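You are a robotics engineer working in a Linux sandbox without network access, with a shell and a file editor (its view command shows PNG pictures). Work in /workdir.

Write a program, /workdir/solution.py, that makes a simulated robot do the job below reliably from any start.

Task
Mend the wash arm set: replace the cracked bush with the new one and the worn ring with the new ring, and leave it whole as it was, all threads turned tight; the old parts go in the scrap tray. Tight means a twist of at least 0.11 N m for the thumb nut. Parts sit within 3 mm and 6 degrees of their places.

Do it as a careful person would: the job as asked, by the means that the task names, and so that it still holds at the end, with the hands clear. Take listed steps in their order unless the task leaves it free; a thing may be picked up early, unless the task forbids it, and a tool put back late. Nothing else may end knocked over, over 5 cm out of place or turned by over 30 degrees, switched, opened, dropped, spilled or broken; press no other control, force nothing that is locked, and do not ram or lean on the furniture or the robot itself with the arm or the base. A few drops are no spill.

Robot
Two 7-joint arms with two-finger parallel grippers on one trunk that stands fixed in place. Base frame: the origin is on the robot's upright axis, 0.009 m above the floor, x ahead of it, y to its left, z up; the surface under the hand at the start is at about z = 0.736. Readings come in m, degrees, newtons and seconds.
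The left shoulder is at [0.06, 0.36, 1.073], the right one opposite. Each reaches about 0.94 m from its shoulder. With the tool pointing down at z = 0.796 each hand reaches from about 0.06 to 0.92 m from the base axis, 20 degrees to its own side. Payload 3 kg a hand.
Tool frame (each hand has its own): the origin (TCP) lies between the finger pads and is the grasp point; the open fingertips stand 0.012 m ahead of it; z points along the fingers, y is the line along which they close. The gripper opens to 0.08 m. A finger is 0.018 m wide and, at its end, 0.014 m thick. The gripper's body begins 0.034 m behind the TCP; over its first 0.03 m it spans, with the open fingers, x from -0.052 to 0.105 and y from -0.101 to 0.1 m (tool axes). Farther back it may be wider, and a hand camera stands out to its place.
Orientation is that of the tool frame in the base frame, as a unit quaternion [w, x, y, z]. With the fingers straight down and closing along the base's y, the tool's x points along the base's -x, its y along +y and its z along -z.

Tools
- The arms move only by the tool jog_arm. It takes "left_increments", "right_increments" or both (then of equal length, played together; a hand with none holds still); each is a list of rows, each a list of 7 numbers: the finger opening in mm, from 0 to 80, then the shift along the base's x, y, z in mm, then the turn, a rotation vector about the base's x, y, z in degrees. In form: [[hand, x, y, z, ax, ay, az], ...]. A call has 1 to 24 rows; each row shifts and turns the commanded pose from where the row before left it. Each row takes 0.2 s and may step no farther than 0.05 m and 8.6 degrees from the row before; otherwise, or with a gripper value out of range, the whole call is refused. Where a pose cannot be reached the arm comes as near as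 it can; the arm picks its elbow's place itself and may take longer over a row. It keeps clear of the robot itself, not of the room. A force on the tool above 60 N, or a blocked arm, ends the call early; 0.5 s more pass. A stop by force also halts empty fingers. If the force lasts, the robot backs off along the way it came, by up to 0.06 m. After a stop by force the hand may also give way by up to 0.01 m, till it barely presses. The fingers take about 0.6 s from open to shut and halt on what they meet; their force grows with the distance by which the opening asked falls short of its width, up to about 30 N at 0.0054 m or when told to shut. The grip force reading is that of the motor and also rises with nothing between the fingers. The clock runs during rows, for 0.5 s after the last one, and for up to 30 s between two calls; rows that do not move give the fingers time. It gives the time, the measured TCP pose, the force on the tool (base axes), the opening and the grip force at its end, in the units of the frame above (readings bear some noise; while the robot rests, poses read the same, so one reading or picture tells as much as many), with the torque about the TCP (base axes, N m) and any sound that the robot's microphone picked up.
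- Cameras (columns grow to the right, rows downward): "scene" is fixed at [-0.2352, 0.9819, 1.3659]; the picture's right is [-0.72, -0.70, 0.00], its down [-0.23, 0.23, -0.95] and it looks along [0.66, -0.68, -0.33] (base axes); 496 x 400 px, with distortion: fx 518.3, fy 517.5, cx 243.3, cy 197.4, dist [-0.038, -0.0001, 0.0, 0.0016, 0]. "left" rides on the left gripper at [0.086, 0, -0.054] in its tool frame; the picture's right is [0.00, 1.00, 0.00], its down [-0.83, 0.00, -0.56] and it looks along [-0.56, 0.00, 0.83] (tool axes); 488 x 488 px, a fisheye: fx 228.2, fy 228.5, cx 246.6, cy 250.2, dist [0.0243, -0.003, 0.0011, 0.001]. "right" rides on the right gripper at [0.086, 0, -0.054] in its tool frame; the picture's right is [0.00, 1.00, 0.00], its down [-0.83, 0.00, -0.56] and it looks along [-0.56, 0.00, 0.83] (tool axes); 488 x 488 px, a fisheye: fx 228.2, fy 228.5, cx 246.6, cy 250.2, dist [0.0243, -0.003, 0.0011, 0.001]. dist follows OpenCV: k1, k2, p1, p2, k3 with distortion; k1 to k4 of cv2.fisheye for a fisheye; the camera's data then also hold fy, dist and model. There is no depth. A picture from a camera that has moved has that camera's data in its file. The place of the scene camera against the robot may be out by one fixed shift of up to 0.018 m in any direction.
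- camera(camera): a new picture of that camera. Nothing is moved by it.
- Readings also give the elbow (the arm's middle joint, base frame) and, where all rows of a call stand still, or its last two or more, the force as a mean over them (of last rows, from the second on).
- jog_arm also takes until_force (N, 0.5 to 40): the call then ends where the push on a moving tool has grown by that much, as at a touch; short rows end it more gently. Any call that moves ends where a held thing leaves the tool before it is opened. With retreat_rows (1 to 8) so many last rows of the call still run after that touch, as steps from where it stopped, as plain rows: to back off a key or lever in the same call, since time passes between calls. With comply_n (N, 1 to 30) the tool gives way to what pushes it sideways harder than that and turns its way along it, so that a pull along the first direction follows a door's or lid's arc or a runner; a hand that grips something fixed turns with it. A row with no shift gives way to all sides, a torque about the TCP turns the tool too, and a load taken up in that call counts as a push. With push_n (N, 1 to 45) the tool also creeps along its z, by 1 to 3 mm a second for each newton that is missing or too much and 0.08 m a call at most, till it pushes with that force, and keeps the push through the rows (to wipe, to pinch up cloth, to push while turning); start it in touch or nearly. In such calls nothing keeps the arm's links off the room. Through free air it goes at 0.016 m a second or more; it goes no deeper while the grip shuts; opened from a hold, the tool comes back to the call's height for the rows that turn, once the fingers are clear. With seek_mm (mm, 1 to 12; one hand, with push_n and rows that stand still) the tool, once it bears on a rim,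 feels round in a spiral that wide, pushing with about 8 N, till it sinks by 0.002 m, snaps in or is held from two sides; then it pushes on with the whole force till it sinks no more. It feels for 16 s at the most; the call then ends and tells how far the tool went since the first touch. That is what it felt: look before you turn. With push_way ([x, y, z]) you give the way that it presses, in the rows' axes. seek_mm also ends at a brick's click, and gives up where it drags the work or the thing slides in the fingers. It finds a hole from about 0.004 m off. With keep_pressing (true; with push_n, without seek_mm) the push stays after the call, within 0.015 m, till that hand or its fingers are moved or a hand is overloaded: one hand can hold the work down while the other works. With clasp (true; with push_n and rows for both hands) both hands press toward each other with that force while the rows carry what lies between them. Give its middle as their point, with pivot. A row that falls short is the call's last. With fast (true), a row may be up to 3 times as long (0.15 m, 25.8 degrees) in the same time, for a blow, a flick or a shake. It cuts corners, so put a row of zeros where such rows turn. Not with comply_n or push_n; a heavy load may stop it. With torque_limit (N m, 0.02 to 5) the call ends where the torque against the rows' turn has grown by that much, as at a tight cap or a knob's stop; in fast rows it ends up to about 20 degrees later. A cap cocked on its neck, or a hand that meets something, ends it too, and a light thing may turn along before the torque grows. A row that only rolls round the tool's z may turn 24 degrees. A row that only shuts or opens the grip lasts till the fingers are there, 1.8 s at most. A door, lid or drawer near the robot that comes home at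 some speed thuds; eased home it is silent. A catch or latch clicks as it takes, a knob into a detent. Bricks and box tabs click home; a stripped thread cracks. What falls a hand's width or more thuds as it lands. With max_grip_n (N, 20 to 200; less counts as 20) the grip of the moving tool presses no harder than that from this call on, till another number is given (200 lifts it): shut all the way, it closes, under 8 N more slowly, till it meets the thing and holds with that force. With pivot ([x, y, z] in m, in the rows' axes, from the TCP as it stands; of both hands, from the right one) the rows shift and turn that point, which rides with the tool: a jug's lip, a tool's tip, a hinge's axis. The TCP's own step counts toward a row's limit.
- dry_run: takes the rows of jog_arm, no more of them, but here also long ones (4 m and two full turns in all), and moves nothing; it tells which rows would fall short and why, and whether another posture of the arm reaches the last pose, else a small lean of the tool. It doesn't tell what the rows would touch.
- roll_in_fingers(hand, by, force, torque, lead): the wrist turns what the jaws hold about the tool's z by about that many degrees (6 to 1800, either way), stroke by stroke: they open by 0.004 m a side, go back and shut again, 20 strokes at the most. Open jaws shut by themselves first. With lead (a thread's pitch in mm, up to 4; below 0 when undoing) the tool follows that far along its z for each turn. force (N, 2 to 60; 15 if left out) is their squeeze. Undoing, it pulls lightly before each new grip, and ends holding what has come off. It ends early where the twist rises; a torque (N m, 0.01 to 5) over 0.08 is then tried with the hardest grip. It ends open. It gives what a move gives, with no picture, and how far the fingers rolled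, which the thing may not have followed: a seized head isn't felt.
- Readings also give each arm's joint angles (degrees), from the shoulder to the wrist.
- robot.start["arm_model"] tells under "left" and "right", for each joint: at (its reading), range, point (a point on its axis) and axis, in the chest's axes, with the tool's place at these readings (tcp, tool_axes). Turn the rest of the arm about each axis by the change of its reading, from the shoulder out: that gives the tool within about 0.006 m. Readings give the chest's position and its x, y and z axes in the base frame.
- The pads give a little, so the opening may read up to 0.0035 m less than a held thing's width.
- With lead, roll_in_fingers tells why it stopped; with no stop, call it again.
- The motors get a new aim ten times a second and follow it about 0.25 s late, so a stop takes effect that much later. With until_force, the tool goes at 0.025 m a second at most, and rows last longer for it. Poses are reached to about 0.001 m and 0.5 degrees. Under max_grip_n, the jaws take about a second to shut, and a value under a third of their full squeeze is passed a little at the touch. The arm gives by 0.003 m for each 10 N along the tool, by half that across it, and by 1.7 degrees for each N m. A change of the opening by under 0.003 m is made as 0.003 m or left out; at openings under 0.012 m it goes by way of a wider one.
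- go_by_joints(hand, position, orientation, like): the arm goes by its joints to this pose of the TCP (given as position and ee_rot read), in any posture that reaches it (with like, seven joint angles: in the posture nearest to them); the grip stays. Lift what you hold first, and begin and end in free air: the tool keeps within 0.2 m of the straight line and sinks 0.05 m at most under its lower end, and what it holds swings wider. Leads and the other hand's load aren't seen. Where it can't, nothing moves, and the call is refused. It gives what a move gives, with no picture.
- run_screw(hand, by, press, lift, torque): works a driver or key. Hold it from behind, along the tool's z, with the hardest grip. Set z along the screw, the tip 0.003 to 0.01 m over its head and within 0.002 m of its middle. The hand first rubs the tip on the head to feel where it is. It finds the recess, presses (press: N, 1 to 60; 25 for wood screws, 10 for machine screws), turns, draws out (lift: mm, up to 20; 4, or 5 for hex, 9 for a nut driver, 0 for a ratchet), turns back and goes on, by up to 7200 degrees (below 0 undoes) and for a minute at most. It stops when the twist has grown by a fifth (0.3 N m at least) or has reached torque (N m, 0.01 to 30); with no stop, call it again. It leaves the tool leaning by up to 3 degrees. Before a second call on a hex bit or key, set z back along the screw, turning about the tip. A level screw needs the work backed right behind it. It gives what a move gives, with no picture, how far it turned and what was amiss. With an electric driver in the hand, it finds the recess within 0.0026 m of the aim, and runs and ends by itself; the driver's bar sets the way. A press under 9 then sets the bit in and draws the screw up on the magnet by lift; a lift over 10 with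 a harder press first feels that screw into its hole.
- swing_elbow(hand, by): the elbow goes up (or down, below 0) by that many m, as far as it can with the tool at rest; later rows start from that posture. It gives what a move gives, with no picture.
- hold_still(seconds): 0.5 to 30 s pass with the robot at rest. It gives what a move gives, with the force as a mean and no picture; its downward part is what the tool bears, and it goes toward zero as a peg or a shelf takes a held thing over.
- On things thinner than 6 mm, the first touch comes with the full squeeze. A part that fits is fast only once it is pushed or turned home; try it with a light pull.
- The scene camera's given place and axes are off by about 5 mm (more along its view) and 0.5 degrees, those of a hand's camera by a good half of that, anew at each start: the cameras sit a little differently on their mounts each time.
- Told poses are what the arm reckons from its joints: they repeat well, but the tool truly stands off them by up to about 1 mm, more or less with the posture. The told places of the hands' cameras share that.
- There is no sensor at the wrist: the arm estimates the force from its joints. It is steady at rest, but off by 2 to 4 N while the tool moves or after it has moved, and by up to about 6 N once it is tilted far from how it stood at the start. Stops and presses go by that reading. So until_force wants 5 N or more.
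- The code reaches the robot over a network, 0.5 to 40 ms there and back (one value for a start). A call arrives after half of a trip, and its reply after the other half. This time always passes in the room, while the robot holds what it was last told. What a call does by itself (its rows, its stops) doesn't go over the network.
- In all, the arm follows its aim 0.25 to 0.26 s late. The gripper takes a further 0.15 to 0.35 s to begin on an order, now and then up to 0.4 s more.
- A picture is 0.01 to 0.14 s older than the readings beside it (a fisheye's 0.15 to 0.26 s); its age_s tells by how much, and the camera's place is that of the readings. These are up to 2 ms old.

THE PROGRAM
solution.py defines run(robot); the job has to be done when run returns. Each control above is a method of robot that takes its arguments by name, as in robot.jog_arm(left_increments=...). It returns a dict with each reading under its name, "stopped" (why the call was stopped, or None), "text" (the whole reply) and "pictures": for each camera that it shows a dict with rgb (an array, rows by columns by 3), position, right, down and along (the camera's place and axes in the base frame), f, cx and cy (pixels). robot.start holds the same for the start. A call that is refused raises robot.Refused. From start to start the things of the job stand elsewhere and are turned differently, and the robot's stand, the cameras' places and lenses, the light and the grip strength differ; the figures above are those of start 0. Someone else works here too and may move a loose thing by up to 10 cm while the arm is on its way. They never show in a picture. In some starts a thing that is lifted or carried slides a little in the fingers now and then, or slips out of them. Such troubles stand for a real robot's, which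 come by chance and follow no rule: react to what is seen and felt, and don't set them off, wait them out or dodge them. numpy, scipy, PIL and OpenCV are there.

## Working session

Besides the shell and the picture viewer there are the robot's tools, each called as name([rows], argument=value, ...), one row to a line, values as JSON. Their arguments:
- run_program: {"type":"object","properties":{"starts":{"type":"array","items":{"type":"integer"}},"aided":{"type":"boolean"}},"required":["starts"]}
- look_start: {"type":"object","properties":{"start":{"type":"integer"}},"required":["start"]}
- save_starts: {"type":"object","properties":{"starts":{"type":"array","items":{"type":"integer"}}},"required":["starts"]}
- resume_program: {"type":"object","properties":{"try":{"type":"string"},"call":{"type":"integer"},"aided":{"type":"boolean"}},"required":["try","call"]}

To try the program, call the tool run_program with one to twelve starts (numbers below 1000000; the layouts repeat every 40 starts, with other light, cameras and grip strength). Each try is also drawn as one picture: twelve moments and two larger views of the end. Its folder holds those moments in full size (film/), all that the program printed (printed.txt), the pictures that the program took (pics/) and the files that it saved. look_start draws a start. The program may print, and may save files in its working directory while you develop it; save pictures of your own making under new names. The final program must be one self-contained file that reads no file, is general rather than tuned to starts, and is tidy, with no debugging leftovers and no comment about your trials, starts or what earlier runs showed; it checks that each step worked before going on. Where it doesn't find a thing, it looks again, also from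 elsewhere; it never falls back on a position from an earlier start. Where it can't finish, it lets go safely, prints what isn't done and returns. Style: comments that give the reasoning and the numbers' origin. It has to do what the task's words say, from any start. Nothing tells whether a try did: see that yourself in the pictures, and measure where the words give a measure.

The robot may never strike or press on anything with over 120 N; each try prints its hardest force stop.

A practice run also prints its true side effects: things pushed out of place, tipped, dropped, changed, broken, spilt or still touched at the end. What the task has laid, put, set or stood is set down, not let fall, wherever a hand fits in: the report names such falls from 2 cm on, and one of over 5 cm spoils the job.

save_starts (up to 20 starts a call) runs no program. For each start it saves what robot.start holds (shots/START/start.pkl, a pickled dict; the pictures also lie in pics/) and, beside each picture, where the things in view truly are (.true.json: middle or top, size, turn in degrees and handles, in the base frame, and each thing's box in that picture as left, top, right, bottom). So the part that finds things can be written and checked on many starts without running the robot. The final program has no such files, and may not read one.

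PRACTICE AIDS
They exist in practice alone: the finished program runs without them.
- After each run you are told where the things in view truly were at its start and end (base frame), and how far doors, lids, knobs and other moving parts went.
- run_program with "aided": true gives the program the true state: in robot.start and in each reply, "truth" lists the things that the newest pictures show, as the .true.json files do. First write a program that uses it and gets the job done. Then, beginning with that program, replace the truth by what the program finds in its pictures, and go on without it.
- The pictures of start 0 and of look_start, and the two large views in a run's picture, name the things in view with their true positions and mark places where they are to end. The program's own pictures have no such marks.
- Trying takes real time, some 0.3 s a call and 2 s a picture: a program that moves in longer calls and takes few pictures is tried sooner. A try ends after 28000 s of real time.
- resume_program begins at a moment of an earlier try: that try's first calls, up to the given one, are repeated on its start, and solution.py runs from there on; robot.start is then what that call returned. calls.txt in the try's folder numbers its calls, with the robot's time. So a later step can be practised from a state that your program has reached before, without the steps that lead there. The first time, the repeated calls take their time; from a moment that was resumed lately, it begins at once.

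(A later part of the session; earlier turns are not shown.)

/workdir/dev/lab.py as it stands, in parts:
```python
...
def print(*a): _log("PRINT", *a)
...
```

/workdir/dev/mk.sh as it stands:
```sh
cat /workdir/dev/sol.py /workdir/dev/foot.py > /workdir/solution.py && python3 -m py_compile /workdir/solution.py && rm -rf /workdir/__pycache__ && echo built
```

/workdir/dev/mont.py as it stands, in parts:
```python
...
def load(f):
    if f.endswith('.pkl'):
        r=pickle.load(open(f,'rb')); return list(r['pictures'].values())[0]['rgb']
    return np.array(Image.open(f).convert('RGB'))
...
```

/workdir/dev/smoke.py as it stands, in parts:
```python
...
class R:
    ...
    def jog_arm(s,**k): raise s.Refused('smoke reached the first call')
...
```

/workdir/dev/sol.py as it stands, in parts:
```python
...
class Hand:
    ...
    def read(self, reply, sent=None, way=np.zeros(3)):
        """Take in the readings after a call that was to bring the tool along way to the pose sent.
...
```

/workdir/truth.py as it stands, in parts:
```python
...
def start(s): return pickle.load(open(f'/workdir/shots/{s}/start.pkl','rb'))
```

run_program(starts=[120,121,122,123,124,125,126,127,128,129,130,131])

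```text
start 120: the program ran to its end; ended at 572 s after 391 calls; force stops 0; side effects: none; picture: runs/045_start120/film.png
truly, at the start (base frame, m): new bush middle [0.572, 0.203, 0.75], turned 152.0 degrees; grey wash arm middle [0.771, 0.03, 0.812], turned -78.0 degrees; new ring middle [0.453, 0.095, 0.743], turned 96.0 degrees; steel rinse arm middle [0.771, 0.03, 0.851], turned -78.0 degrees; thumb nut middle [0.771, 0.03, 0.872], turned -78.0 degrees; cracked bush middle [0.771, 0.03, 0.79], turned -78.0 degrees; worn ring middle [0.771, 0.03, 0.833], turned -78.0 degrees; scrap tray top [0.734, -0.295, 0.746], turned -78.0 degrees; scrap tray middle [0.734, -0.295, 0.757], turned -78.0 degrees
truly, at the end (base frame, m): new bush middle [0.77, 0.03, 0.79], turned 46.0 degrees; grey wash arm middle [0.769, 0.029, 0.812], turned -79.0 degrees; new ring middle [0.77, 0.03, 0.833], turned -173.0 degrees; steel rinse arm middle [0.77, 0.03, 0.851], turned -79.0 degrees; thumb nut middle [0.77, 0.03, 0.872], turned 157.0 degrees; cracked bush middle [0.73, -0.286, 0.754], turned -45.0 degrees; worn ring middle [0.74, -0.331, 0.753], turned -107.0 degrees; scrap tray top [0.733, -0.295, 0.746], turned -78.0 degrees
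Trying again: the new ring is not where it was.
Done: the set is whole and tight, and the old parts are in the tray.

start 121: the program ran to its end; ended at 488 s after 326 calls; force stops 0; side effects: none; picture: runs/045_start121/film.png
truly, at the start (base frame, m): new bush middle [0.629, 0.334, 0.751], turned -154.0 degrees; grey wash arm middle [0.683, 0.136, 0.813], turned -87.0 degrees; new ring middle [0.559, 0.328, 0.75], turned 141.0 degrees; steel rinse arm middle [0.683, 0.136, 0.852], turned -87.0 degrees; thumb nut middle [0.683, 0.136, 0.873], turned -87.0 degrees; cracked bush middle [0.683, 0.136, 0.791], turned -87.0 degrees; worn ring middle [0.683, 0.136, 0.834], turned -87.0 degrees; scrap tray top [0.596, -0.179, 0.747], turned -87.0 degrees; scrap tray middle [0.596, -0.179, 0.758], turned -87.0 degrees; service stand middle [0.683, 0.136, 0.809], turned -87.0 degrees; green kit board middle [0.653, 0.135, 0.74], turned -87.0 degrees
truly, at the end (base frame, m): new bush middle [0.684, 0.136, 0.791], turned 158.0 degrees; grey wash arm middle [0.684, 0.136, 0.813], turned -87.0 degrees; new ring middle [0.684, 0.136, 0.834], turned 140.0 degrees; steel rinse arm middle [0.684, 0.136, 0.852], turned -87.0 degrees; thumb nut middle [0.683, 0.136, 0.873], turned 148.0 degrees; cracked bush middle [0.596, -0.168, 0.755], turned -163.0 degrees; worn ring middle [0.599, -0.214, 0.754], turned -87.0 degrees; scrap tray top [0.596, -0.179, 0.747], turned -87.0 degrees
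Done: the set is whole and tight, and the old parts are in the tray.

start 122: the program ran to its end; ended at 626 s after 426 calls; force stops 0; side effects: none; picture: runs/045_start122/film.png
truly, at the start (base frame, m): new bush middle [0.601, 0.332, 0.767], turned -138.0 degrees; grey wash arm middle [0.738, 0.144, 0.829], turned -90.0 degrees; new ring middle [0.525, 0.316, 0.764], turned -72.0 degrees; steel rinse arm middle [0.738, 0.144, 0.868], turned -90.0 degrees; thumb nut middle [0.738, 0.144, 0.889], turned -90.0 degrees; cracked bush middle [0.738, 0.144, 0.807], turned -90.0 degrees; worn ring middle [0.738, 0.144, 0.85], turned -90.0 degrees; scrap tray top [0.635, -0.167, 0.763], turned -90.0 degrees; scrap tray middle [0.635, -0.167, 0.774], turned -90.0 degrees
truly, at the end (base frame, m): new bush middle [0.738, 0.143, 0.807], turned 138.0 degrees; grey wash arm middle [0.738, 0.143, 0.829], turned -89.0 degrees; new ring middle [0.738, 0.143, 0.85], turned -163.0 degrees; steel rinse arm middle [0.739, 0.143, 0.868], turned -90.0 degrees; thumb nut middle [0.738, 0.143, 0.889], turned 73.0 degrees; cracked bush middle [0.634, -0.179, 0.771], turned -146.0 degrees; worn ring middle [0.634, -0.131, 0.77], turned -89.0 degrees; scrap tray top [0.635, -0.167, 0.763], turned -90.0 degrees
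Trying again: the grey wash arm slipped out of the fingers.
Trying again: the new bush slipped out of the fingers.
Done: the set is whole and tight, and the old parts are in the tray.

start 123: the program ran to its end; ended at 526 s after 359 calls; force stops 0; side effects: none; picture: runs/045_start123/film.png
truly, at the start (base frame, m): new bush middle [0.693, 0.116, 0.761], turned -18.0 degrees; grey wash arm middle [0.721, -0.022, 0.823], turned -96.0 degrees; new ring middle [0.494, 0.154, 0.754], turned -173.0 degrees; steel rinse arm middle [0.721, -0.022, 0.862], turned -96.0 degrees; thumb nut middle [0.721, -0.022, 0.883], turned -96.0 degrees; worn ring middle [0.721, -0.022, 0.844], turned -96.0 degrees; scrap tray top [0.582, -0.318, 0.757], turned -96.0 degrees; scrap tray middle [0.582, -0.318, 0.768], turned -96.0 degrees; service stand middle [0.721, -0.022, 0.819], turned -96.0 degrees
truly, at the end (base frame, m): new bush middle [0.722, -0.021, 0.801], turned -28.0 degrees; grey wash arm middle [0.722, -0.021, 0.823], turned -96.0 degrees; new ring middle [0.722, -0.022, 0.844], turned -83.0 degrees; steel rinse arm middle [0.722, -0.022, 0.862], turned -96.0 degrees; thumb nut middle [0.722, -0.022, 0.883], turned 140.0 degrees; cracked bush middle [0.581, -0.328, 0.765], turned -130.0 degrees; worn ring middle [0.585, -0.281, 0.764], turned -96.0 degrees; scrap tray top [0.583, -0.318, 0.757], turned -96.0 degrees; scrap tray middle [0.583, -0.318, 0.768], turned -96.0 degrees; red crew t-shirt middle [0.715, -0.587, 0.791], its own corners (two of the hem, then the upper outer ends) [[0.621, -0.585, 0.75], [0.727, -0.57, 0.749], [0.621, -0.706, 0.759], [0.653, -0.52, 0.748]], the middle of its top edge [0.821, -0.631, 0.752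], 12% lying open
Done: the set is whole and tight, and the old parts are in the tray.

start 124: the program ran to its end; ended at 648 s after 424 calls; force stops 0; side effects: none; picture: runs/045_start124/film.png
truly, at the start (base frame, m): new bush middle [0.693, 0.309, 0.765], turned -83.0 degrees; grey wash arm middle [0.788, 0.195, 0.827], turned -76.0 degrees; new ring middle [0.566, 0.342, 0.764], turned -129.0 degrees; steel rinse arm middle [0.788, 0.195, 0.866], turned -76.0 degrees; thumb nut middle [0.788, 0.195, 0.887], turned -76.0 degrees; cracked bush middle [0.788, 0.195, 0.805], turned -76.0 degrees; worn ring middle [0.788, 0.195, 0.848], turned -76.0 degrees; scrap tray top [0.763, -0.131, 0.761], turned -76.0 degrees; scrap tray middle [0.763, -0.131, 0.772], turned -76.0 degrees; green kit board middle [0.759, 0.188, 0.754], turned -76.0 degrees; service stand middle [0.788, 0.195, 0.823], turned -76.0 degrees
truly, at the end (base frame, m): new bush middle [0.788, 0.194, 0.805], turned -124.0 degrees; grey wash arm middle [0.787, 0.194, 0.827], turned -79.0 degrees; new ring middle [0.788, 0.195, 0.848], turned -132.0 degrees; steel rinse arm middle [0.788, 0.195, 0.866], turned -79.0 degrees; thumb nut middle [0.787, 0.194, 0.887], turned 157.0 degrees; cracked bush middle [0.757, -0.116, 0.769], turned -106.0 degrees; worn ring middle [0.771, -0.165, 0.768], turned -72.0 degrees; scrap tray top [0.763, -0.131, 0.761], turned -76.0 degrees
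Trying again: the cracked bush slipped out of the fingers.
Trying again: the grey wash arm slipped out of the fingers.
Trying again: the grey wash arm slipped out of the fingers.
Done: the set is whole and tight, and the old parts are in the tray.

start 125: the program ran to its end; ended at 743 s after 525 calls; force stops 0; side effects: none; picture: runs/045_start125/film.png
truly, at the start (base frame, m): new bush middle [0.679, 0.0, 0.753], turned 35.0 degrees; grey wash arm middle [0.812, -0.161, 0.815], turned -102.0 degrees; new ring middle [0.833, 0.015, 0.752], turned -41.0 degrees; steel rinse arm middle [0.812, -0.161, 0.854], turned -102.0 degrees; thumb nut middle [0.812, -0.161, 0.876], turned -102.0 degrees; cracked bush middle [0.812, -0.161, 0.793], turned -102.0 degrees; worn ring middle [0.812, -0.161, 0.836], turned -102.0 degrees; scrap tray top [0.643, -0.442, 0.749], turned -102.0 degrees; scrap tray middle [0.643, -0.442, 0.76], turned -102.0 degrees; service stand middle [0.812, -0.161, 0.812], turned -102.0 degrees; green kit board middle [0.783, -0.155, 0.742], turned -102.0 degrees
truly, at the end (base frame, m): new bush middle [0.813, -0.161, 0.793], turned 50.0 degrees; grey wash arm middle [0.813, -0.16, 0.815], turned -101.0 degrees; new ring middle [0.813, -0.162, 0.836], turned -64.0 degrees; steel rinse arm middle [0.814, -0.161, 0.854], turned -102.0 degrees; thumb nut middle [0.813, -0.161, 0.876], turned 134.0 degrees; cracked bush middle [0.642, -0.452, 0.757], turned -147.0 degrees; worn ring middle [0.652, -0.406, 0.756], turned -103.0 degrees; scrap tray top [0.643, -0.442, 0.749], turned -102.0 degrees; scrap tray middle [0.643, -0.442, 0.76], turned -102.0 degrees
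Trying again: the grey wash arm slipped out of the fingers.
Trying again: the new ring slipped out of the fingers.
Done: the set is whole and tight, and the old parts are in the tray.

start 126: the program ran to its end; ended at 525 s after 357 calls; force stops 0; side effects: none; picture: runs/045_start126/film.png
truly, at the start (base frame, m): new bush middle [0.548, 0.267, 0.763], turned 136.0 degrees; grey wash arm middle [0.727, 0.008, 0.826], turned -98.0 degrees; new ring middle [0.643, 0.214, 0.763], turned -84.0 degrees; steel rinse arm middle [0.727, 0.008, 0.865], turned -98.0 degrees; thumb nut middle [0.727, 0.008, 0.886], turned -98.0 degrees; cracked bush middle [0.727, 0.008, 0.804], turned -98.0 degrees; worn ring middle [0.727, 0.008, 0.847], turned -98.0 degrees; scrap tray top [0.582, -0.285, 0.76], turned -98.0 degrees; scrap tray middle [0.582, -0.285, 0.771], turned -98.0 degrees; service stand middle [0.727, 0.008, 0.823], turned -98.0 degrees; green kit board middle [0.698, 0.012, 0.753], turned -98.0 degrees; wash arm leaflet middle [0.97, -0.024, 0.883], turned -98.0 degrees
truly, at the end (base frame, m): new bush middle [0.728, 0.008, 0.804], turned 18.0 degrees; grey wash arm middle [0.728, 0.007, 0.826], turned -98.0 degrees; new ring middle [0.728, 0.008, 0.847], turned -84.0 degrees; steel rinse arm middle [0.729, 0.008, 0.865], turned -98.0 degrees; thumb nut middle [0.728, 0.008, 0.886], turned 138.0 degrees; cracked bush middle [0.58, -0.296, 0.768], turned -59.0 degrees; worn ring middle [0.586, -0.247, 0.767], turned 67.0 degrees; scrap tray top [0.582, -0.285, 0.76], turned -98.0 degrees; red crew t-shirt middle [0.709, -0.557, 0.794], its own corners (two of the hem, then the upper outer ends) [[0.615, -0.552, 0.753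], [0.721, -0.54, 0.752], [0.612, -0.673, 0.762], [0.649, -0.488, 0.751]], the middle of its top edge [0.814, -0.603, 0.755], 12% lying open; scrap tray middle [0.582, -0.285, 0.771], turned -98.0 degrees
Done: the set is whole and tight, and the old parts are in the tray.

start 127: the program ran to its end; ended at 516 s after 370 calls; force stops 0; side effects: none; picture: runs/045_start127/film.png
truly, at the start (base frame, m): new bush middle [0.54, 0.223, 0.757], turned -178.0 degrees; grey wash arm middle [0.701, -0.01, 0.819], turned -88.0 degrees; new ring middle [0.615, 0.23, 0.756], turned 72.0 degrees; steel rinse arm middle [0.701, -0.01, 0.858], turned -88.0 degrees; thumb nut middle [0.701, -0.01, 0.879], turned -88.0 degrees; cracked bush middle [0.701, -0.01, 0.797], turned -88.0 degrees; worn ring middle [0.701, -0.01, 0.84], turned -88.0 degrees; scrap tray top [0.609, -0.324, 0.753], turned -88.0 degrees; scrap tray middle [0.609, -0.324, 0.764], turned -88.0 degrees; green kit board middle [0.671, -0.011, 0.746], turned -88.0 degrees; service stand middle [0.701, -0.01, 0.815], turned -88.0 degrees
truly, at the end (base frame, m): new bush middle [0.701, -0.01, 0.797], turned 150.0 degrees; grey wash arm middle [0.7, -0.009, 0.819], turned -87.0 degrees; new ring middle [0.7, -0.01, 0.84], turned 73.0 degrees; steel rinse arm middle [0.701, -0.01, 0.858], turned -87.0 degrees; thumb nut middle [0.701, -0.01, 0.879], turned 142.0 degrees; cracked bush middle [0.609, -0.335, 0.761], turned -23.0 degrees; worn ring middle [0.606, -0.287, 0.76], turned -88.0 degrees; scrap tray top [0.609, -0.324, 0.753], turned -88.0 degrees; scrap tray middle [0.609, -0.324, 0.764], turned -88.0 degrees
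Trying again: the cracked bush is not where it was.
Done: the set is whole and tight, and the old parts are in the tray.

start 128: the program ran to its end; ended at 548 s after 361 calls; force stops 0; side effects: none; picture: runs/045_start128/film.png
truly, at the start (base frame, m): new bush middle [0.757, 0.368, 0.752], turned -174.0 degrees; grey wash arm middle [0.838, 0.17, 0.814], turned -85.0 degrees; new ring middle [0.572, 0.332, 0.745], turned -50.0 degrees; steel rinse arm middle [0.838, 0.17, 0.853], turned -85.0 degrees; thumb nut middle [0.838, 0.17, 0.874], turned -85.0 degrees; cracked bush middle [0.838, 0.17, 0.792], turned -85.0 degrees; worn ring middle [0.838, 0.17, 0.835], turned -85.0 degrees; scrap tray top [0.758, -0.147, 0.748], turned -85.0 degrees; scrap tray middle [0.758, -0.147, 0.759], turned -85.0 degrees
truly, at the end (base frame, m): new bush middle [0.837, 0.171, 0.792], turned 131.0 degrees; grey wash arm middle [0.837, 0.17, 0.814], turned -86.0 degrees; new ring middle [0.836, 0.172, 0.835], turned -50.0 degrees; steel rinse arm middle [0.837, 0.171, 0.853], turned -86.0 degrees; thumb nut middle [0.837, 0.171, 0.874], turned 153.0 degrees; cracked bush middle [0.758, -0.159, 0.756], turned -112.0 degrees; worn ring middle [0.753, -0.112, 0.755], turned -11.0 degrees; scrap tray top [0.758, -0.147, 0.748], turned -85.0 degrees
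Done: the set is whole and tight, and the old parts are in the tray.

start 129: the program ran to its end; ended at 565 s after 381 calls; force stops 0; side effects: none; picture: runs/045_start129/film.png
truly, at the start (base frame, m): new bush middle [0.689, 0.226, 0.753], turned -130.0 degrees; grey wash arm middle [0.801, -0.055, 0.815], turned -102.0 degrees; new ring middle [0.734, 0.135, 0.752], turned 92.0 degrees; steel rinse arm middle [0.801, -0.055, 0.854], turned -102.0 degrees; thumb nut middle [0.801, -0.055, 0.875], turned -102.0 degrees; cracked bush middle [0.801, -0.055, 0.793], turned -102.0 degrees; worn ring middle [0.801, -0.055, 0.836], turned -102.0 degrees; scrap tray top [0.635, -0.337, 0.749], turned -102.0 degrees; scrap tray middle [0.635, -0.337, 0.76], turned -102.0 degrees
truly, at the end (base frame, m): new bush middle [0.806, -0.056, 0.793], turned 178.0 degrees; grey wash arm middle [0.806, -0.056, 0.815], turned -101.0 degrees; new ring middle [0.805, -0.056, 0.836], turned 33.0 degrees; steel rinse arm middle [0.805, -0.055, 0.854], turned -101.0 degrees; thumb nut middle [0.805, -0.055, 0.875], turned 139.0 degrees; cracked bush middle [0.633, -0.347, 0.757], turned -175.0 degrees; worn ring middle [0.643, -0.299, 0.756], turned -102.0 degrees; scrap tray top [0.635, -0.337, 0.749], turned -102.0 degrees; scrap tray middle [0.635, -0.337, 0.76], turned -102.0 degrees; red crew t-shirt middle [0.741, -0.617, 0.783], its own corners (two of the hem, then the upper outer ends) [[0.648, -0.606, 0.742], [0.755, -0.602, 0.74], [0.636, -0.727, 0.751], [0.686, -0.545, 0.74]], the middle of its top edge [0.842, -0.671, 0.743], 12% lying open
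Done: the set is whole and tight, and the old parts are in the tray.

start 130: the program ran to its end; ended at 521 s after 364 calls; force stops 0; side effects: none; picture: runs/045_start130/film.png
truly, at the start (base frame, m): new bush middle [0.551, 0.298, 0.76], turned -104.0 degrees; grey wash arm middle [0.706, 0.071, 0.822], turned -94.0 degrees; new ring middle [0.514, 0.214, 0.759], turned -36.0 degrees; steel rinse arm middle [0.706, 0.071, 0.861], turned -94.0 degrees; thumb nut middle [0.706, 0.071, 0.882], turned -94.0 degrees; cracked bush middle [0.706, 0.071, 0.8], turned -94.0 degrees; worn ring middle [0.706, 0.071, 0.843], turned -94.0 degrees; scrap tray top [0.582, -0.232, 0.756], turned -94.0 degrees; scrap tray middle [0.582, -0.232, 0.767], turned -94.0 degrees; service stand middle [0.706, 0.071, 0.819], turned -94.0 degrees; green kit board middle [0.676, 0.073, 0.749], turned -94.0 degrees; red crew t-shirt middle [0.728, -0.494, 0.79], its own corners (two of the hem, then the upper outer ends) [[0.634, -0.496, 0.749], [0.739, -0.476, 0.748], [0.64, -0.617, 0.758], [0.663, -0.43, 0.747]], the middle of its top edge [0.836, -0.532, 0.751], 12% lying open
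truly, at the end (base frame, m): new bush middle [0.706, 0.07, 0.8], turned 168.0 degrees; grey wash arm middle [0.707, 0.07, 0.822], turned -94.0 degrees; new ring middle [0.706, 0.071, 0.843], turned -126.0 degrees; steel rinse arm middle [0.707, 0.071, 0.861], turned -94.0 degrees; thumb nut middle [0.706, 0.071, 0.882], turned 142.0 degrees; cracked bush middle [0.58, -0.243, 0.764], turned -61.0 degrees; worn ring middle [0.584, -0.197, 0.763], turned -93.0 degrees; scrap tray top [0.582, -0.232, 0.756], turned -94.0 degrees; red crew t-shirt middle [0.728, -0.494, 0.79], its own corners (two of the hem, then the upper outer ends) [[0.634, -0.496, 0.749], [0.739, -0.476, 0.748], [0.64, -0.617, 0.758], [0.663, -0.43, 0.747]], the middle of its top edge [0.836, -0.532, 0.751], 12% lying open
Done: the set is whole and tight, and the old parts are in the tray.

start 131: the program ran to its end; ended at 531 s after 375 calls; force stops 0; side effects: none; picture: runs/045_start131/film.png
truly, at the start (base frame, m): new bush middle [0.794, 0.147, 0.756], turned -125.0 degrees; grey wash arm middle [0.805, -0.093, 0.818], turned -102.0 degrees; new ring middle [0.656, 0.14, 0.755], turned 164.0 degrees; steel rinse arm middle [0.805, -0.093, 0.857], turned -102.0 degrees; thumb nut middle [0.805, -0.093, 0.878], turned -102.0 degrees; cracked bush middle [0.805, -0.093, 0.796], turned -102.0 degrees; worn ring middle [0.805, -0.093, 0.839], turned -102.0 degrees; scrap tray top [0.636, -0.374, 0.752], turned -102.0 degrees; scrap tray middle [0.636, -0.374, 0.763], turned -102.0 degrees
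truly, at the end (base frame, m): new bush middle [0.805, -0.092, 0.796], turned -169.0 degrees; grey wash arm middle [0.806, -0.092, 0.818], turned -102.0 degrees; new ring middle [0.806, -0.092, 0.839], turned 164.0 degrees; steel rinse arm middle [0.806, -0.092, 0.857], turned -102.0 degrees; thumb nut middle [0.805, -0.092, 0.878], turned 133.0 degrees; cracked bush middle [0.633, -0.386, 0.76], turned -165.0 degrees; worn ring middle [0.643, -0.339, 0.759], turned -103.0 degrees; scrap tray top [0.636, -0.373, 0.752], turned -102.0 degrees; scrap tray middle [0.636, -0.373, 0.763], turned -102.0 degrees; red crew t-shirt middle [0.741, -0.655, 0.786], its own corners (two of the hem, then the upper outer ends) [[0.647, -0.642, 0.745], [0.754, -0.639, 0.744], [0.634, -0.763, 0.754], [0.686, -0.582, 0.743]], the middle of its top edge [0.841, -0.709, 0.747], 12% lying open
Done: the set is whole and tight, and the old parts are in the tray.
```

```bash
cd /workdir && ls runs/045_start122; tail -n 130 runs/045_start122/calls.txt | cut -c1-170
```

```text
calls.txt
film
film.png
pics
printed.txt
solution.py
297 477.3 s jog_arm
298 477.8 s camera
299 481.5 s jog_arm
300 484.8 s jog_arm
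301 485.3 s camera
302 488.9 s jog_arm
303 492.4 s jog_arm
304 492.9 s camera
305 497.4 s jog_arm
306 500.9 s jog_arm
307 501.4 s camera
308 504.8 s jog_arm
309 508.5 s jog_arm
310 509.0 s camera
311 510.8 s jog_arm
312 511.8 s jog_arm
313 512.7 s jog_arm
314 513.6 s jog_arm
315 514.5 s jog_arm
316 515.5 s jog_arm
317 516.4 s jog_arm
318 517.4 s jog_arm
319 518.3 s jog_arm
320 519.2 s jog_arm
321 520.2 s jog_arm
322 521.1 s jog_arm
323 522.0 s jog_arm
324 523.0 s jog_arm
325 523.9 s jog_arm
326 524.8 s jog_arm
327 525.8 s jog_arm
328 526.7 s jog_arm
329 527.6 s jog_arm
330 528.6 s jog_arm
331 529.5 s jog_arm
332 530.5 s jog_arm
333 531.4 s jog_arm
334 532.3 s jog_arm
335 533.2 s jog_arm
336 534.2 s jog_arm
337 535.1 s jog_arm
338 536.1 s jog_arm
339 537.0 s jog_arm
340 537.9 s jog_arm
341 538.9 s jog_arm
342 539.8 s jog_arm
343 540.7 s jog_arm
344 541.7 s jog_arm
345 542.6 s jog_arm
346 543.5 s jog_arm
347 544.5 s jog_arm
348 545.4 s jog_arm
349 546.3 s jog_arm
350 547.3 s jog_arm
351 548.2 s jog_arm
352 549.1 s jog_arm
353 550.1 s jog_arm
354 551.0 s jog_arm
355 552.0 s jog_arm
356 552.9 s jog_arm
357 553.8 s jog_arm
358 554.8 s jog_arm
359 555.7 s jog_arm
360 556.6 s jog_arm
361 557.6 s jog_arm
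362 558.5 s jog_arm
363 559.4 s jog_arm
364 560.4 s jog_arm
365 561.3 s jog_arm
366 562.2 s jog_arm
367 563.2 s jog_arm
368 564.1 s jog_arm
369 565.0 s jog_arm
370 566.0 s jog_arm
371 566.9 s jog_arm
372 567.9 s jog_arm
373 568.8 s jog_arm
374 569.7 s jog_arm
375 570.6 s jog_arm
376 571.7 s jog_arm
377 572.7 s jog_arm
378 573.8 s jog_arm
379 574.7 s jog_arm
380 575.6 s jog_arm
381 576.6 s jog_arm
382 577.5 s jog_arm
383 578.4 s jog_arm
384 579.4 s jog_arm
385 580.3 s jog_arm
386 581.2 s jog_arm
387 582.2 s jog_arm
388 583.1 s jog_arm
389 584.0 s jog_arm
390 585.0 s jog_arm
391 585.9 s jog_arm
392 586.9 s jog_arm
393 587.8 s jog_arm
394 588.7 s jog_arm
395 589.6 s jog_arm
396 590.6 s jog_arm
397 591.5 s jog_arm
398 592.5 s jog_arm
399 596.0 s jog_arm
400 596.5 s camera
401 598.3 s jog_arm
402 599.3 s jog_arm
403 600.2 s jog_arm
404 601.1 s jog_arm
405 602.1 s jog_arm
406 603.0 s jog_arm
407 604.0 s jog_arm
408 604.9 s jog_arm
409 605.8 s jog_arm
410 606.8 s jog_arm
411 607.7 s jog_arm
412 608.6 s jog_arm
413 609.6 s jog_arm
414 610.5 s jog_arm
415 611.4 s jog_arm
416 612.4 s jog_arm
417 613.5 s jog_arm
418 614.6 s jog_arm
419 615.1 s camera
420 615.9 s jog_arm
421 616.4 s camera
422 616.9 s camera
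423 620.1 s jog_arm
424 622.6 s jog_arm
425 623.1 s camera
426 625.6 s jog_arm
```

View /workdir/runs/045_start122/film.png

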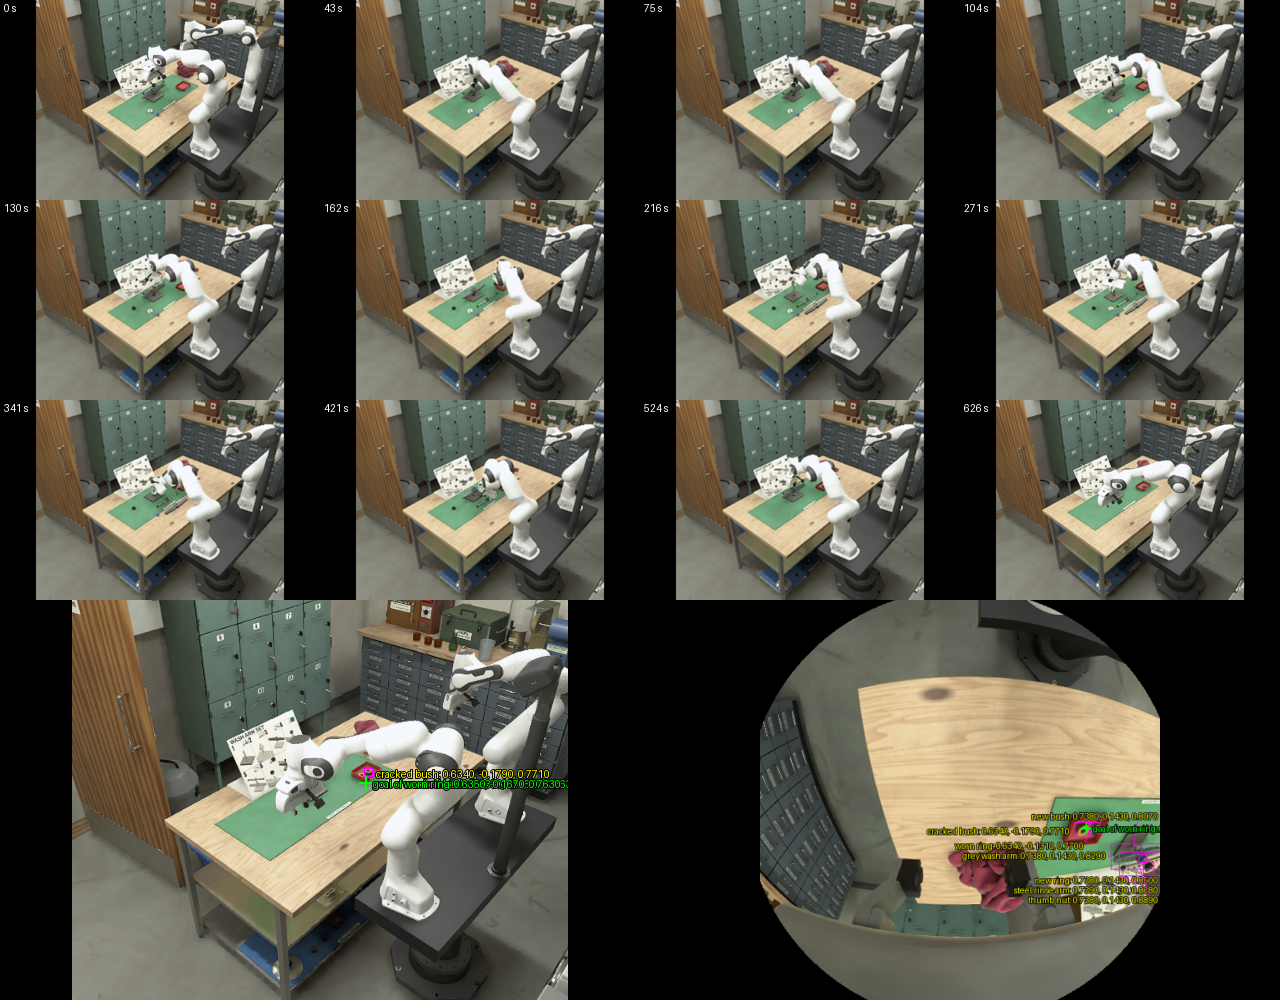

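```bash
cd /workdir && cat > solution.py <<'EOF'
import numpy as np
def run(robot):
    def tr(r):
        return [(t.get('name'), t.get('turn'), t.get('middle')) if isinstance(t, dict) else t for t in r.get('truth', []) if 'nut' in str(t) or 'stand' in str(t)]
    print('start', robot.start['left_moment'], robot.start['left_opening'], robot.start['left_position'])
    r = robot.camera(camera='left'); print([t for t in r['truth'] if 'nut' in str(t) or 'stand' in str(t)])
    r = robot.jog_arm(left_increments=[[0,0,0,0,0,0,0]]*2); print('shut', r['left_moment'], r['left_opening'])
    out=[]
    for i in range(16):
        r = robot.jog_arm(left_increments=[[0,0,0,0,0,0,0],[0,0,0,0,0,0,-1]])
        out.append(round(r['left_moment'][2],2))
    print(out)
    r = robot.jog_arm(left_increments=[[50,0,0,0,0,0,0]]*2); print('open', r['left_moment'], r['left_opening'])
    r = robot.camera(camera='left'); print([t for t in r['truth'] if 'nut' in str(t) or 'stand' in str(t)])
EOF
```

```text
(no output)
```

resume_program(try="045_start122", call=418, aided=true)

```text
start 122: the program ran to its end; ended at 633 s after 20 calls; force stops 0; side effects: none; picture: runs/046_start122/film.png
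truly, at the start (base frame, m): new bush middle [0.601, 0.332, 0.767], turned -138.0 degrees; grey wash arm middle [0.738, 0.144, 0.829], turned -90.0 degrees; new ring middle [0.525, 0.316, 0.764], turned -72.0 degrees; steel rinse arm middle [0.738, 0.144, 0.868], turned -90.0 degrees; thumb nut middle [0.738, 0.144, 0.889], turned -90.0 degrees; cracked bush middle [0.738, 0.144, 0.807], turned -90.0 degrees; worn ring middle [0.738, 0.144, 0.85], turned -90.0 degrees; scrap tray top [0.635, -0.167, 0.763], turned -90.0 degrees; scrap tray middle [0.635, -0.167, 0.774], turned -90.0 degrees
truly, at the end (base frame, m): new bush middle [0.738, 0.143, 0.807], turned 134.0 degrees; grey wash arm middle [0.738, 0.143, 0.829], turned -93.0 degrees; new ring middle [0.738, 0.143, 0.85], turned -166.0 degrees; steel rinse arm middle [0.738, 0.143, 0.868], turned -93.0 degrees; thumb nut middle [0.737, 0.143, 0.889], turned 68.0 degrees; cracked bush middle [0.634, -0.179, 0.771], turned -146.0 degrees; worn ring middle [0.634, -0.131, 0.77], turned -89.0 degrees; scrap tray top [0.635, -0.167, 0.763], turned -90.0 degrees; service stand middle [0.737, 0.143, 0.825], turned -94.0 degrees; green kit board middle [0.708, 0.143, 0.756], turned -90.0 degrees; wash arm leaflet middle [0.982, 0.146, 0.885], turned -90.0 degrees; scrap tray middle [0.635, -0.167, 0.774], turned -90.0 degrees
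start [0.03, -0.13, -0.05] 0.048 [0.7373, 0.1419, 0.8957]
[{'name': 'thumb nut', 'centre': [0.738, 0.143, 0.889], 'size': [0.036, 0.036, 0.018], 'yaw': 73.0, 'tilt': 0, 'foot_top_z': [0.88, 0.898]}, {'name': 'service stand', 'centre': [0.738, 0.143, 0.825], 'size': [0.15, 0.12, 0.133], 'yaw': -90.0, 'tilt': 0, 'foot_top_z': [0.759, 0.892]}]
shut [-0.02, -0.04, -0.02] 0.0342
[0.44, 0.7, 0.74, 0.96, 1.12, 1.28, 1.37, 1.32, 1.35, 1.39, 1.31, 1.29, 1.39, 1.27, 1.32, 1.28]
open [0.03, -0.01, 0.28] 0.0496
[{'name': 'thumb nut', 'centre': [0.737, 0.143, 0.889], 'size': [0.036, 0.036, 0.018], 'yaw': 68.0, 'tilt': 0, 'foot_top_z': [0.88, 0.898]}, {'name': 'service stand', 'centre': [0.737, 0.143, 0.825], 'size': [0.15, 0.12, 0.133], 'yaw': -94.0, 'tilt': 0, 'foot_top_z': [0.759, 0.892]}]
```

```bash
cd /workdir && cp dev/sol.py solution.py; cat dev/foot.py | head -70; ls runs/037_start110; ls runs/045_start122/pics | tail -5
```

```text
# ================= DEV ONLY: recorder =================
import pickle as _pk, traceback as _tb, builtins as _bi
np.set_printoptions(suppress=True, precision=1, linewidth=220)
_L = open("log.txt", "w", buffering=1); _S = {"t": 0, "n": 0, "truth": {}, "job": None, "views": [], "ops": [], "depth": 0}
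_TN = {"stand": "service stand"}
def _log(*a): _bi.print(f"{_S['t']:6.1f} #{_S['n']:<3d}", " " * _S["depth"], *a, file=_L)
def print(*a):
    _log("PRINT", *a); _bi.print(f"[{_S['t']:.0f}]", *a)
def _pp(p): return None if p is None else (p.p.copy(), p.R.copy())
def _snap():
    j = _S["job"]; b = j and j.bench
    if not b: return None
    return dict(board=_pp(b.board), poses={t.name: _pp(t.pose) for t in b.things}, stack=[t.name for t in b.stack],
                held={h.side: (h.part.name, _pp(h.hold)) for h in j.hands if h.part})
def _err(thing, pose):
    t = _S["truth"].get(_TN.get(thing.name, thing.name))
    if not t or pose is None: return ""
    h = max(s.high[2] for s in thing.solids)
    e = pose.world((0, 0, h / 2)) - 1000 * np.array(t["centre"])
    return f"err {e}" + (f" yaw {wrap(pose.yaw - t['yaw'], 180):.1f}" if thing.long else "") + f" tilt {pose.tilt:.1f}/{t['tilt']}" + ("" if t["n"] == _S["n"] else " (old)") + (" !!" if np.abs(e).max() > 4 else "")
class _Rec:
    def __init__(s, r):
        s.r, s.Refused, s.start = r, r.Refused, r.start; s.note(r.start)
    def note(s, rep):
        _S["t"] = rep.get("time", _S["t"])
        if rep.get("pictures"):
            for t in rep.get("truth") or []:
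                if "centre" in t and "size" in t: _S["truth"][t["name"]] = dict(t, n=_S["n"])
            for k, p in rep["pictures"].items(): p["id"] = f"{_S['n']:03d}_{k}"
    def __getattr__(s, name):
        def f(**k):
            try: rep = getattr(s.r, name)(**k)
            except s.Refused as e:
                _log("REFUSED", name, k, e); raise
            _S["n"] += 1; s.note(rep)
            side = k.get("hand") or next((x for x in ("left", "right") if x + "_increments" in k), None)
            opts = {a: b for a, b in k.items() if "increments" not in a}
            if name == "dry_run":
                if "every row" not in rep["text"]: _log("dry", side, rep["text"][:110].replace("\n", " "))
            elif side:
                rows = np.array(k.get(side + "_increments", [[0] * 7]))
                _log(name[:4], side[0], len(rows), rows[:, 1:].sum(0), opts or "", "->", 1000 * np.array(rep[side + "_position"]), f"o {1000 * rep[side + '_opening']:.1f}",
                     "F", np.array(rep[side + "_contact_force"]), "M", [round(float(x), 2) for x in rep[side + "_moment"]], (rep.get("stopped") or "")[:160], rep.get("heard") or "",
                     [x for x in rep if "reach" in x] or "", "J", np.rint(rep[side + "_joint angles"]).astype(int),
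                     {a: b for a, b in rep.items() if not a.startswith(("left", "right", "chest", "text", "truth", "pictures", "time", "stopped", "heard", "head", "hardest", "stops"))} or "")
            return rep
        return f
def _wrap(cls, name, after=None):
    old = getattr(cls, name)
    def new(self, *a, **k):
        if not after: _log(">", name, *[getattr(x, "name", getattr(x, "side", x if isinstance(x, (int, float)) else "")) for x in a])
        _S["depth"] += 1; snap = _snap() if after else None; t0 = time.process_time()
        try: r = old(self, *a, **k)
        finally: _S["depth"] -= 1
        if after: after(self, a, k, r, snap, time.process_time() - t0)
        return r
    setattr(cls, name, new)
for _n in ("survey calibrate search recover reach_for descend lift pick_up set_down carry_to lay_down thread slide_down straddle_nut unscrew screw_on "
           "lay_aside lay_ready scrap mount line_up withdraw check_tray dig_out set_upright hand_over search_fallen look_round").split():
    if hasattr(Job, _n): _wrap(Job, _n)
_fits = []; _fit0 = fit
def fit(*a, **k):
    r = _fit0(*a, **k); _fits.append(r); return r
def _a_view(self, a, k, v, snap, dt):
    v.index = len(_S["views"])
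    _S["views"].append(dict(pic={x: y for x, y in a[0].items() if x != "rgb"}, png=cv2.imencode(".png", np.asarray(a[0]["rgb"], np.uint8))[1], tool=_pp(self.tool), opening=self.opening,
                            mount=_pp(self.mount), side=self.side, truth=dict(_S["truth"]), snap=snap, n=_S["n"], t=_S["t"]))
    _log(f"view {v.index} {self.side}", *(["mount", self.mount.p, np.round(turn_vector(self.mount.R), 2).tolist()] if v.index < 8 else []))
calls.txt
film
film.png
log.txt
pics
printed.txt
rec.pkl
solution.py
465_left.png
466_left.json
466_left.png
469_right.json
469_right.png
```

```bash
cd /workdir && cat > /tmp/ny.py <<'EOF'
import pickle,glob
for f in sorted(glob.glob('runs/0[1-4]*/rec.pkl')):
    if 'Done' not in open(f.replace('rec.pkl','printed.txt')).read(): continue
    try: S=pickle.load(open(f,'rb'))
    except Exception as e: continue
    V=S['views'] if isinstance(S,dict) else S[0]
    def rel(v):
        t=v['truth']
        if 'thumb nut' in t and 'service stand' in t: return round((t['thumb nut']['yaw']-t['service stand']['yaw'])%360), round(1000*(t['thumb nut']['foot_top_z'][0]-t['service stand']['foot_top_z'][0]))
    a=[rel(v) for v in V if rel(v)]
    print(f[5:18],a[0],a[-1])
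EOF
python3 /tmp/ny.py 2>&1 | tail -n 80 | column -c 200
```

```text
bash: column: command not found
```

```bash
cd /workdir && python3 /tmp/ny.py 2>&1 | tail -n 90 | paste - - - 
```

```text
013_start1/re (0, 121) (237, 121)	013_start10/r (0, 121) (237, 121)	013_start2/re (0, 121) (242, 121)
013_start4/re (0, 121) (237, 121)	013_start9/re (0, 121) (177, 121)	014_start2/re (0, 121) (8, 121)
014_start4/re (0, 121) (3, 121)	014_start5/re (0, 122) (2, 122)	014_start9/re (0, 121) (2, 121)
015_start0/re (0, 121) (234, 121)	015_start1/re (0, 121) (234, 121)	015_start10/r (0, 121) (237, 121)
015_start12/r (0, 121) (238, 121)	015_start34/r (0, 121) (333, 121)	015_start4/re (0, 121) (242, 121)
015_start5/re (0, 122) (234, 122)	015_start9/re (0, 121) (331, 121)	016_start17/r (0, 122) (237, 122)
016_start19/r (0, 122) (243, 122)	016_start2/re (0, 121) (238, 121)	016_start22/r (0, 121) (130, 121)
016_start27/r (0, 121) (239, 121)	016_start28/r (0, 121) (243, 121)	016_start30/r (0, 121) (239, 121)
016_start35/r (0, 122) (238, 122)	016_start6/re (0, 121) (238, 121)	016_start8/re (0, 121) (242, 121)
018_start11/r (0, 121) (238, 121)	018_start14/r (0, 121) (109, 121)	018_start15/r (0, 121) (238, 121)
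018_start16/r (0, 121) (239, 121)	018_start20/r (0, 121) (236, 121)	018_start21/r (0, 121) (222, 121)
018_start23/r (0, 121) (256, 121)	018_start24/r (0, 121) (228, 121)	018_start3/re (0, 121) (237, 121)
018_start7/re (0, 121) (226, 121)	019_start13/r (0, 121) (251, 121)	019_start24/r (0, 121) (237, 121)
020_start58/r (0, 121) (239, 121)	020_start64/r (0, 121) (237, 121)	020_start66/r (0, 121) (240, 121)
020_start69/r (0, 121) (238, 121)	020_start71/r (0, 121) (239, 121)	020_start72/r (0, 121) (238, 121)
020_start73/r (0, 122) (236, 122)	020_start76/r (0, 121) (115, 121)	020_start77/r (0, 121) (237, 121)
020_start78/r (0, 121) (91, 121)	020_start79/r (0, 121) (62, 121)	024_start40/r (0, 121) (235, 121)
024_start41/r (0, 121) (239, 121)	024_start42/r (0, 121) (237, 121)	024_start43/r (0, 121) (132, 121)
024_start44/r (0, 121) (239, 121)	024_start45/r (0, 122) (230, 122)	024_start46/r (0, 121) (239, 121)
024_start47/r (0, 121) (237, 121)	024_start48/r (0, 121) (235, 121)	024_start49/r (0, 121) (254, 121)
024_start50/r (0, 121) (350, 121)	024_start65/r (0, 121) (235, 121)	037_start110/ (0, 121) (219, 121)
037_start113/ (0, 122) (238, 122)	037_start115/ (0, 122) (252, 122)	037_start116/ (0, 121) (257, 121)
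037_start32/r (0, 121) (78, 121)	037_start35/r (0, 122) (323, 122)	037_start50/r (0, 121) (235, 121)
037_start95/r (0, 121) (239, 121)		
```

View /workdir/runs/045_start129/film.png

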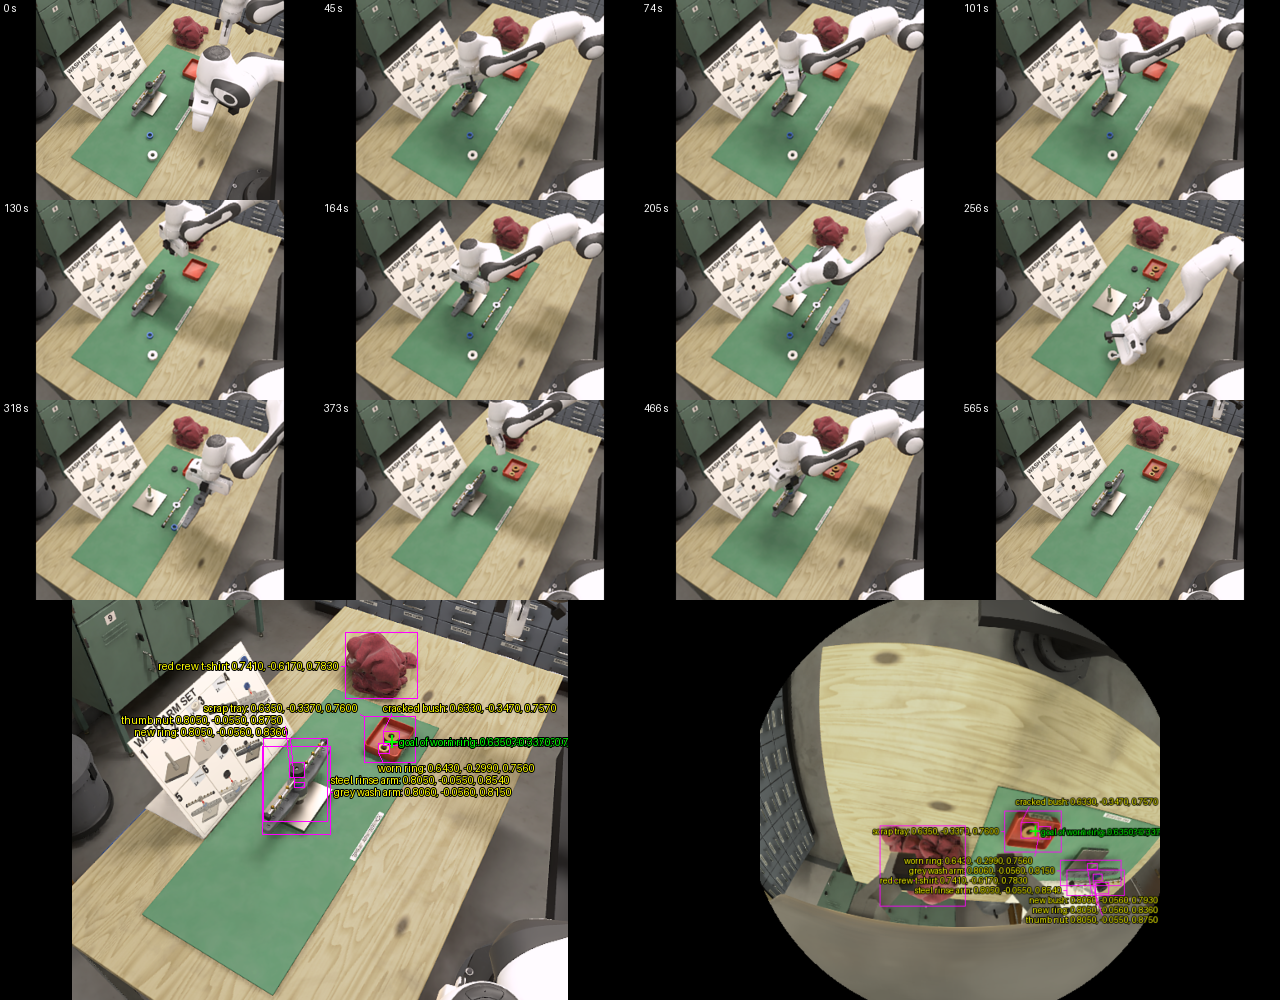

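```bash
cd /workdir && ls runs/045_start129/film start0/pics; cat shots/7/pics/*left.true.json | head -c 2500
```

```text
runs/045_start129/film:
00_0s.png
01_45s.png
02_74s.png
03_101s.png
04_130s.png
05_164s.png
06_205s.png
07_256s.png
08_318s.png
09_373s.png
10_466s.png
11_565s.png

start0/pics:
000_left.json
000_left.png
000_right.json
000_right.png
000_scene.json
000_scene.png
{"time_s": 0.0, "things": [{"name": "new bush", "centre": [0.54, 0.223, 0.757], "size": [0.042, 0.042, 0.016], "yaw": -178.0, "tilt": 0, "foot_top_z": [0.749, 0.765], "box": [250, 178, 273, 201]}, {"name": "grey wash arm", "centre": [0.701, -0.01, 0.819], "size": [0.3, 0.05, 0.028], "yaw": -88.0, "tilt": 0, "foot_top_z": [0.805, 0.833], "box": [102, 257, 223, 279]}, {"name": "new ring", "centre": [0.615, 0.23, 0.756], "size": [0.03, 0.03, 0.014], "yaw": 72.0, "tilt": 0, "foot_top_z": [0.749, 0.763], "box": [257, 214, 270, 229]}, {"name": "steel rinse arm", "centre": [0.701, -0.01, 0.858], "size": [0.28, 0.036, 0.022], "yaw": -88.0, "tilt": 0, "foot_top_z": [0.847, 0.869], "box": [98, 270, 216, 291]}, {"name": "thumb nut", "centre": [0.701, -0.01, 0.879], "size": [0.036, 0.036, 0.018], "yaw": -88.0, "tilt": 0, "foot_top_z": [0.87, 0.888], "box": [138, 281, 157, 298]}, {"name": "cracked bush", "centre": [0.701, -0.01, 0.797], "size": [0.042, 0.042, 0.016], "yaw": -88.0, "tilt": 0, "foot_top_z": [0.789, 0.805], "box": [153, 255, 168, 261]}, {"name": "worn ring", "centre": [0.701, -0.01, 0.84], "size": [0.03, 0.03, 0.014], "yaw": -88.0, "tilt": 0, "foot_top_z": [0.833, 0.847], "box": [148, 268, 161, 277]}, {"name": "scrap tray", "top": [0.609, -0.324, 0.753], "size": [0.12, 0.09], "yaw": -88.0}, {"name": "scrap tray", "centre": [0.609, -0.324, 0.764], "size": [0.13, 0.1, 0.03], "yaw": -88.0, "tilt":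 0, "foot_top_z": [0.749, 0.779], "box": [33, 206, 82, 247]}, {"name": "green kit board", "centre": [0.671, -0.011, 0.746], "size": [0.88, 0.35, 0.006], "yaw": -88.0, "tilt": 0, "foot_top_z": [0.743, 0.749], "box": [21, 163, 358, 296]}, {"name": "service stand", "centre": [0.701, -0.01, 0.815], "size": [0.15, 0.12, 0.133], "yaw": -88.0, "tilt": 0, "foot_top_z": [0.749, 0.882], "box": [131, 230, 196, 263]}]}
```

```bash
cd /workdir/dev && cp sol.py sol_v9.py && sh mk.sh
```

```text
built
```

run_program(starts=[129], aided=true)

```text
start 129: the program ran to its end; ended at 531 s after 352 calls; force stops 0; side effects: none; picture: runs/047_start129/film.png
truly, at the start (base frame, m): new bush middle [0.689, 0.226, 0.753], turned -130.0 degrees; grey wash arm middle [0.801, -0.055, 0.815], turned -102.0 degrees; new ring middle [0.734, 0.135, 0.752], turned 92.0 degrees; steel rinse arm middle [0.801, -0.055, 0.854], turned -102.0 degrees; thumb nut middle [0.801, -0.055, 0.875], turned -102.0 degrees; cracked bush middle [0.801, -0.055, 0.793], turned -102.0 degrees; worn ring middle [0.801, -0.055, 0.836], turned -102.0 degrees; scrap tray top [0.635, -0.337, 0.749], turned -102.0 degrees; scrap tray middle [0.635, -0.337, 0.76], turned -102.0 degrees
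truly, at the end (base frame, m): new bush middle [0.801, -0.055, 0.793], turned 178.0 degrees; grey wash arm middle [0.8, -0.055, 0.815], turned -101.0 degrees; new ring middle [0.8, -0.055, 0.836], turned 93.0 degrees; steel rinse arm middle [0.8, -0.055, 0.854], turned -100.0 degrees; thumb nut middle [0.8, -0.055, 0.875], turned 149.0 degrees; cracked bush middle [0.631, -0.347, 0.757], turned -174.0 degrees; worn ring middle [0.641, -0.299, 0.756], turned -101.0 degrees; scrap tray top [0.635, -0.337, 0.749], turned -102.0 degrees; scrap tray middle [0.635, -0.337, 0.76], turned -102.0 degrees; red crew t-shirt middle [0.741, -0.617, 0.783], its own corners (two of the hem, then the upper outer ends) [[0.648, -0.606, 0.742], [0.755, -0.602, 0.74], [0.636, -0.727, 0.751], [0.686, -0.545, 0.74]], the middle of its top edge [0.842, -0.671, 0.743], 12% lying open
[529] Done: the set is whole and tight, and the old parts are in the tray.
```

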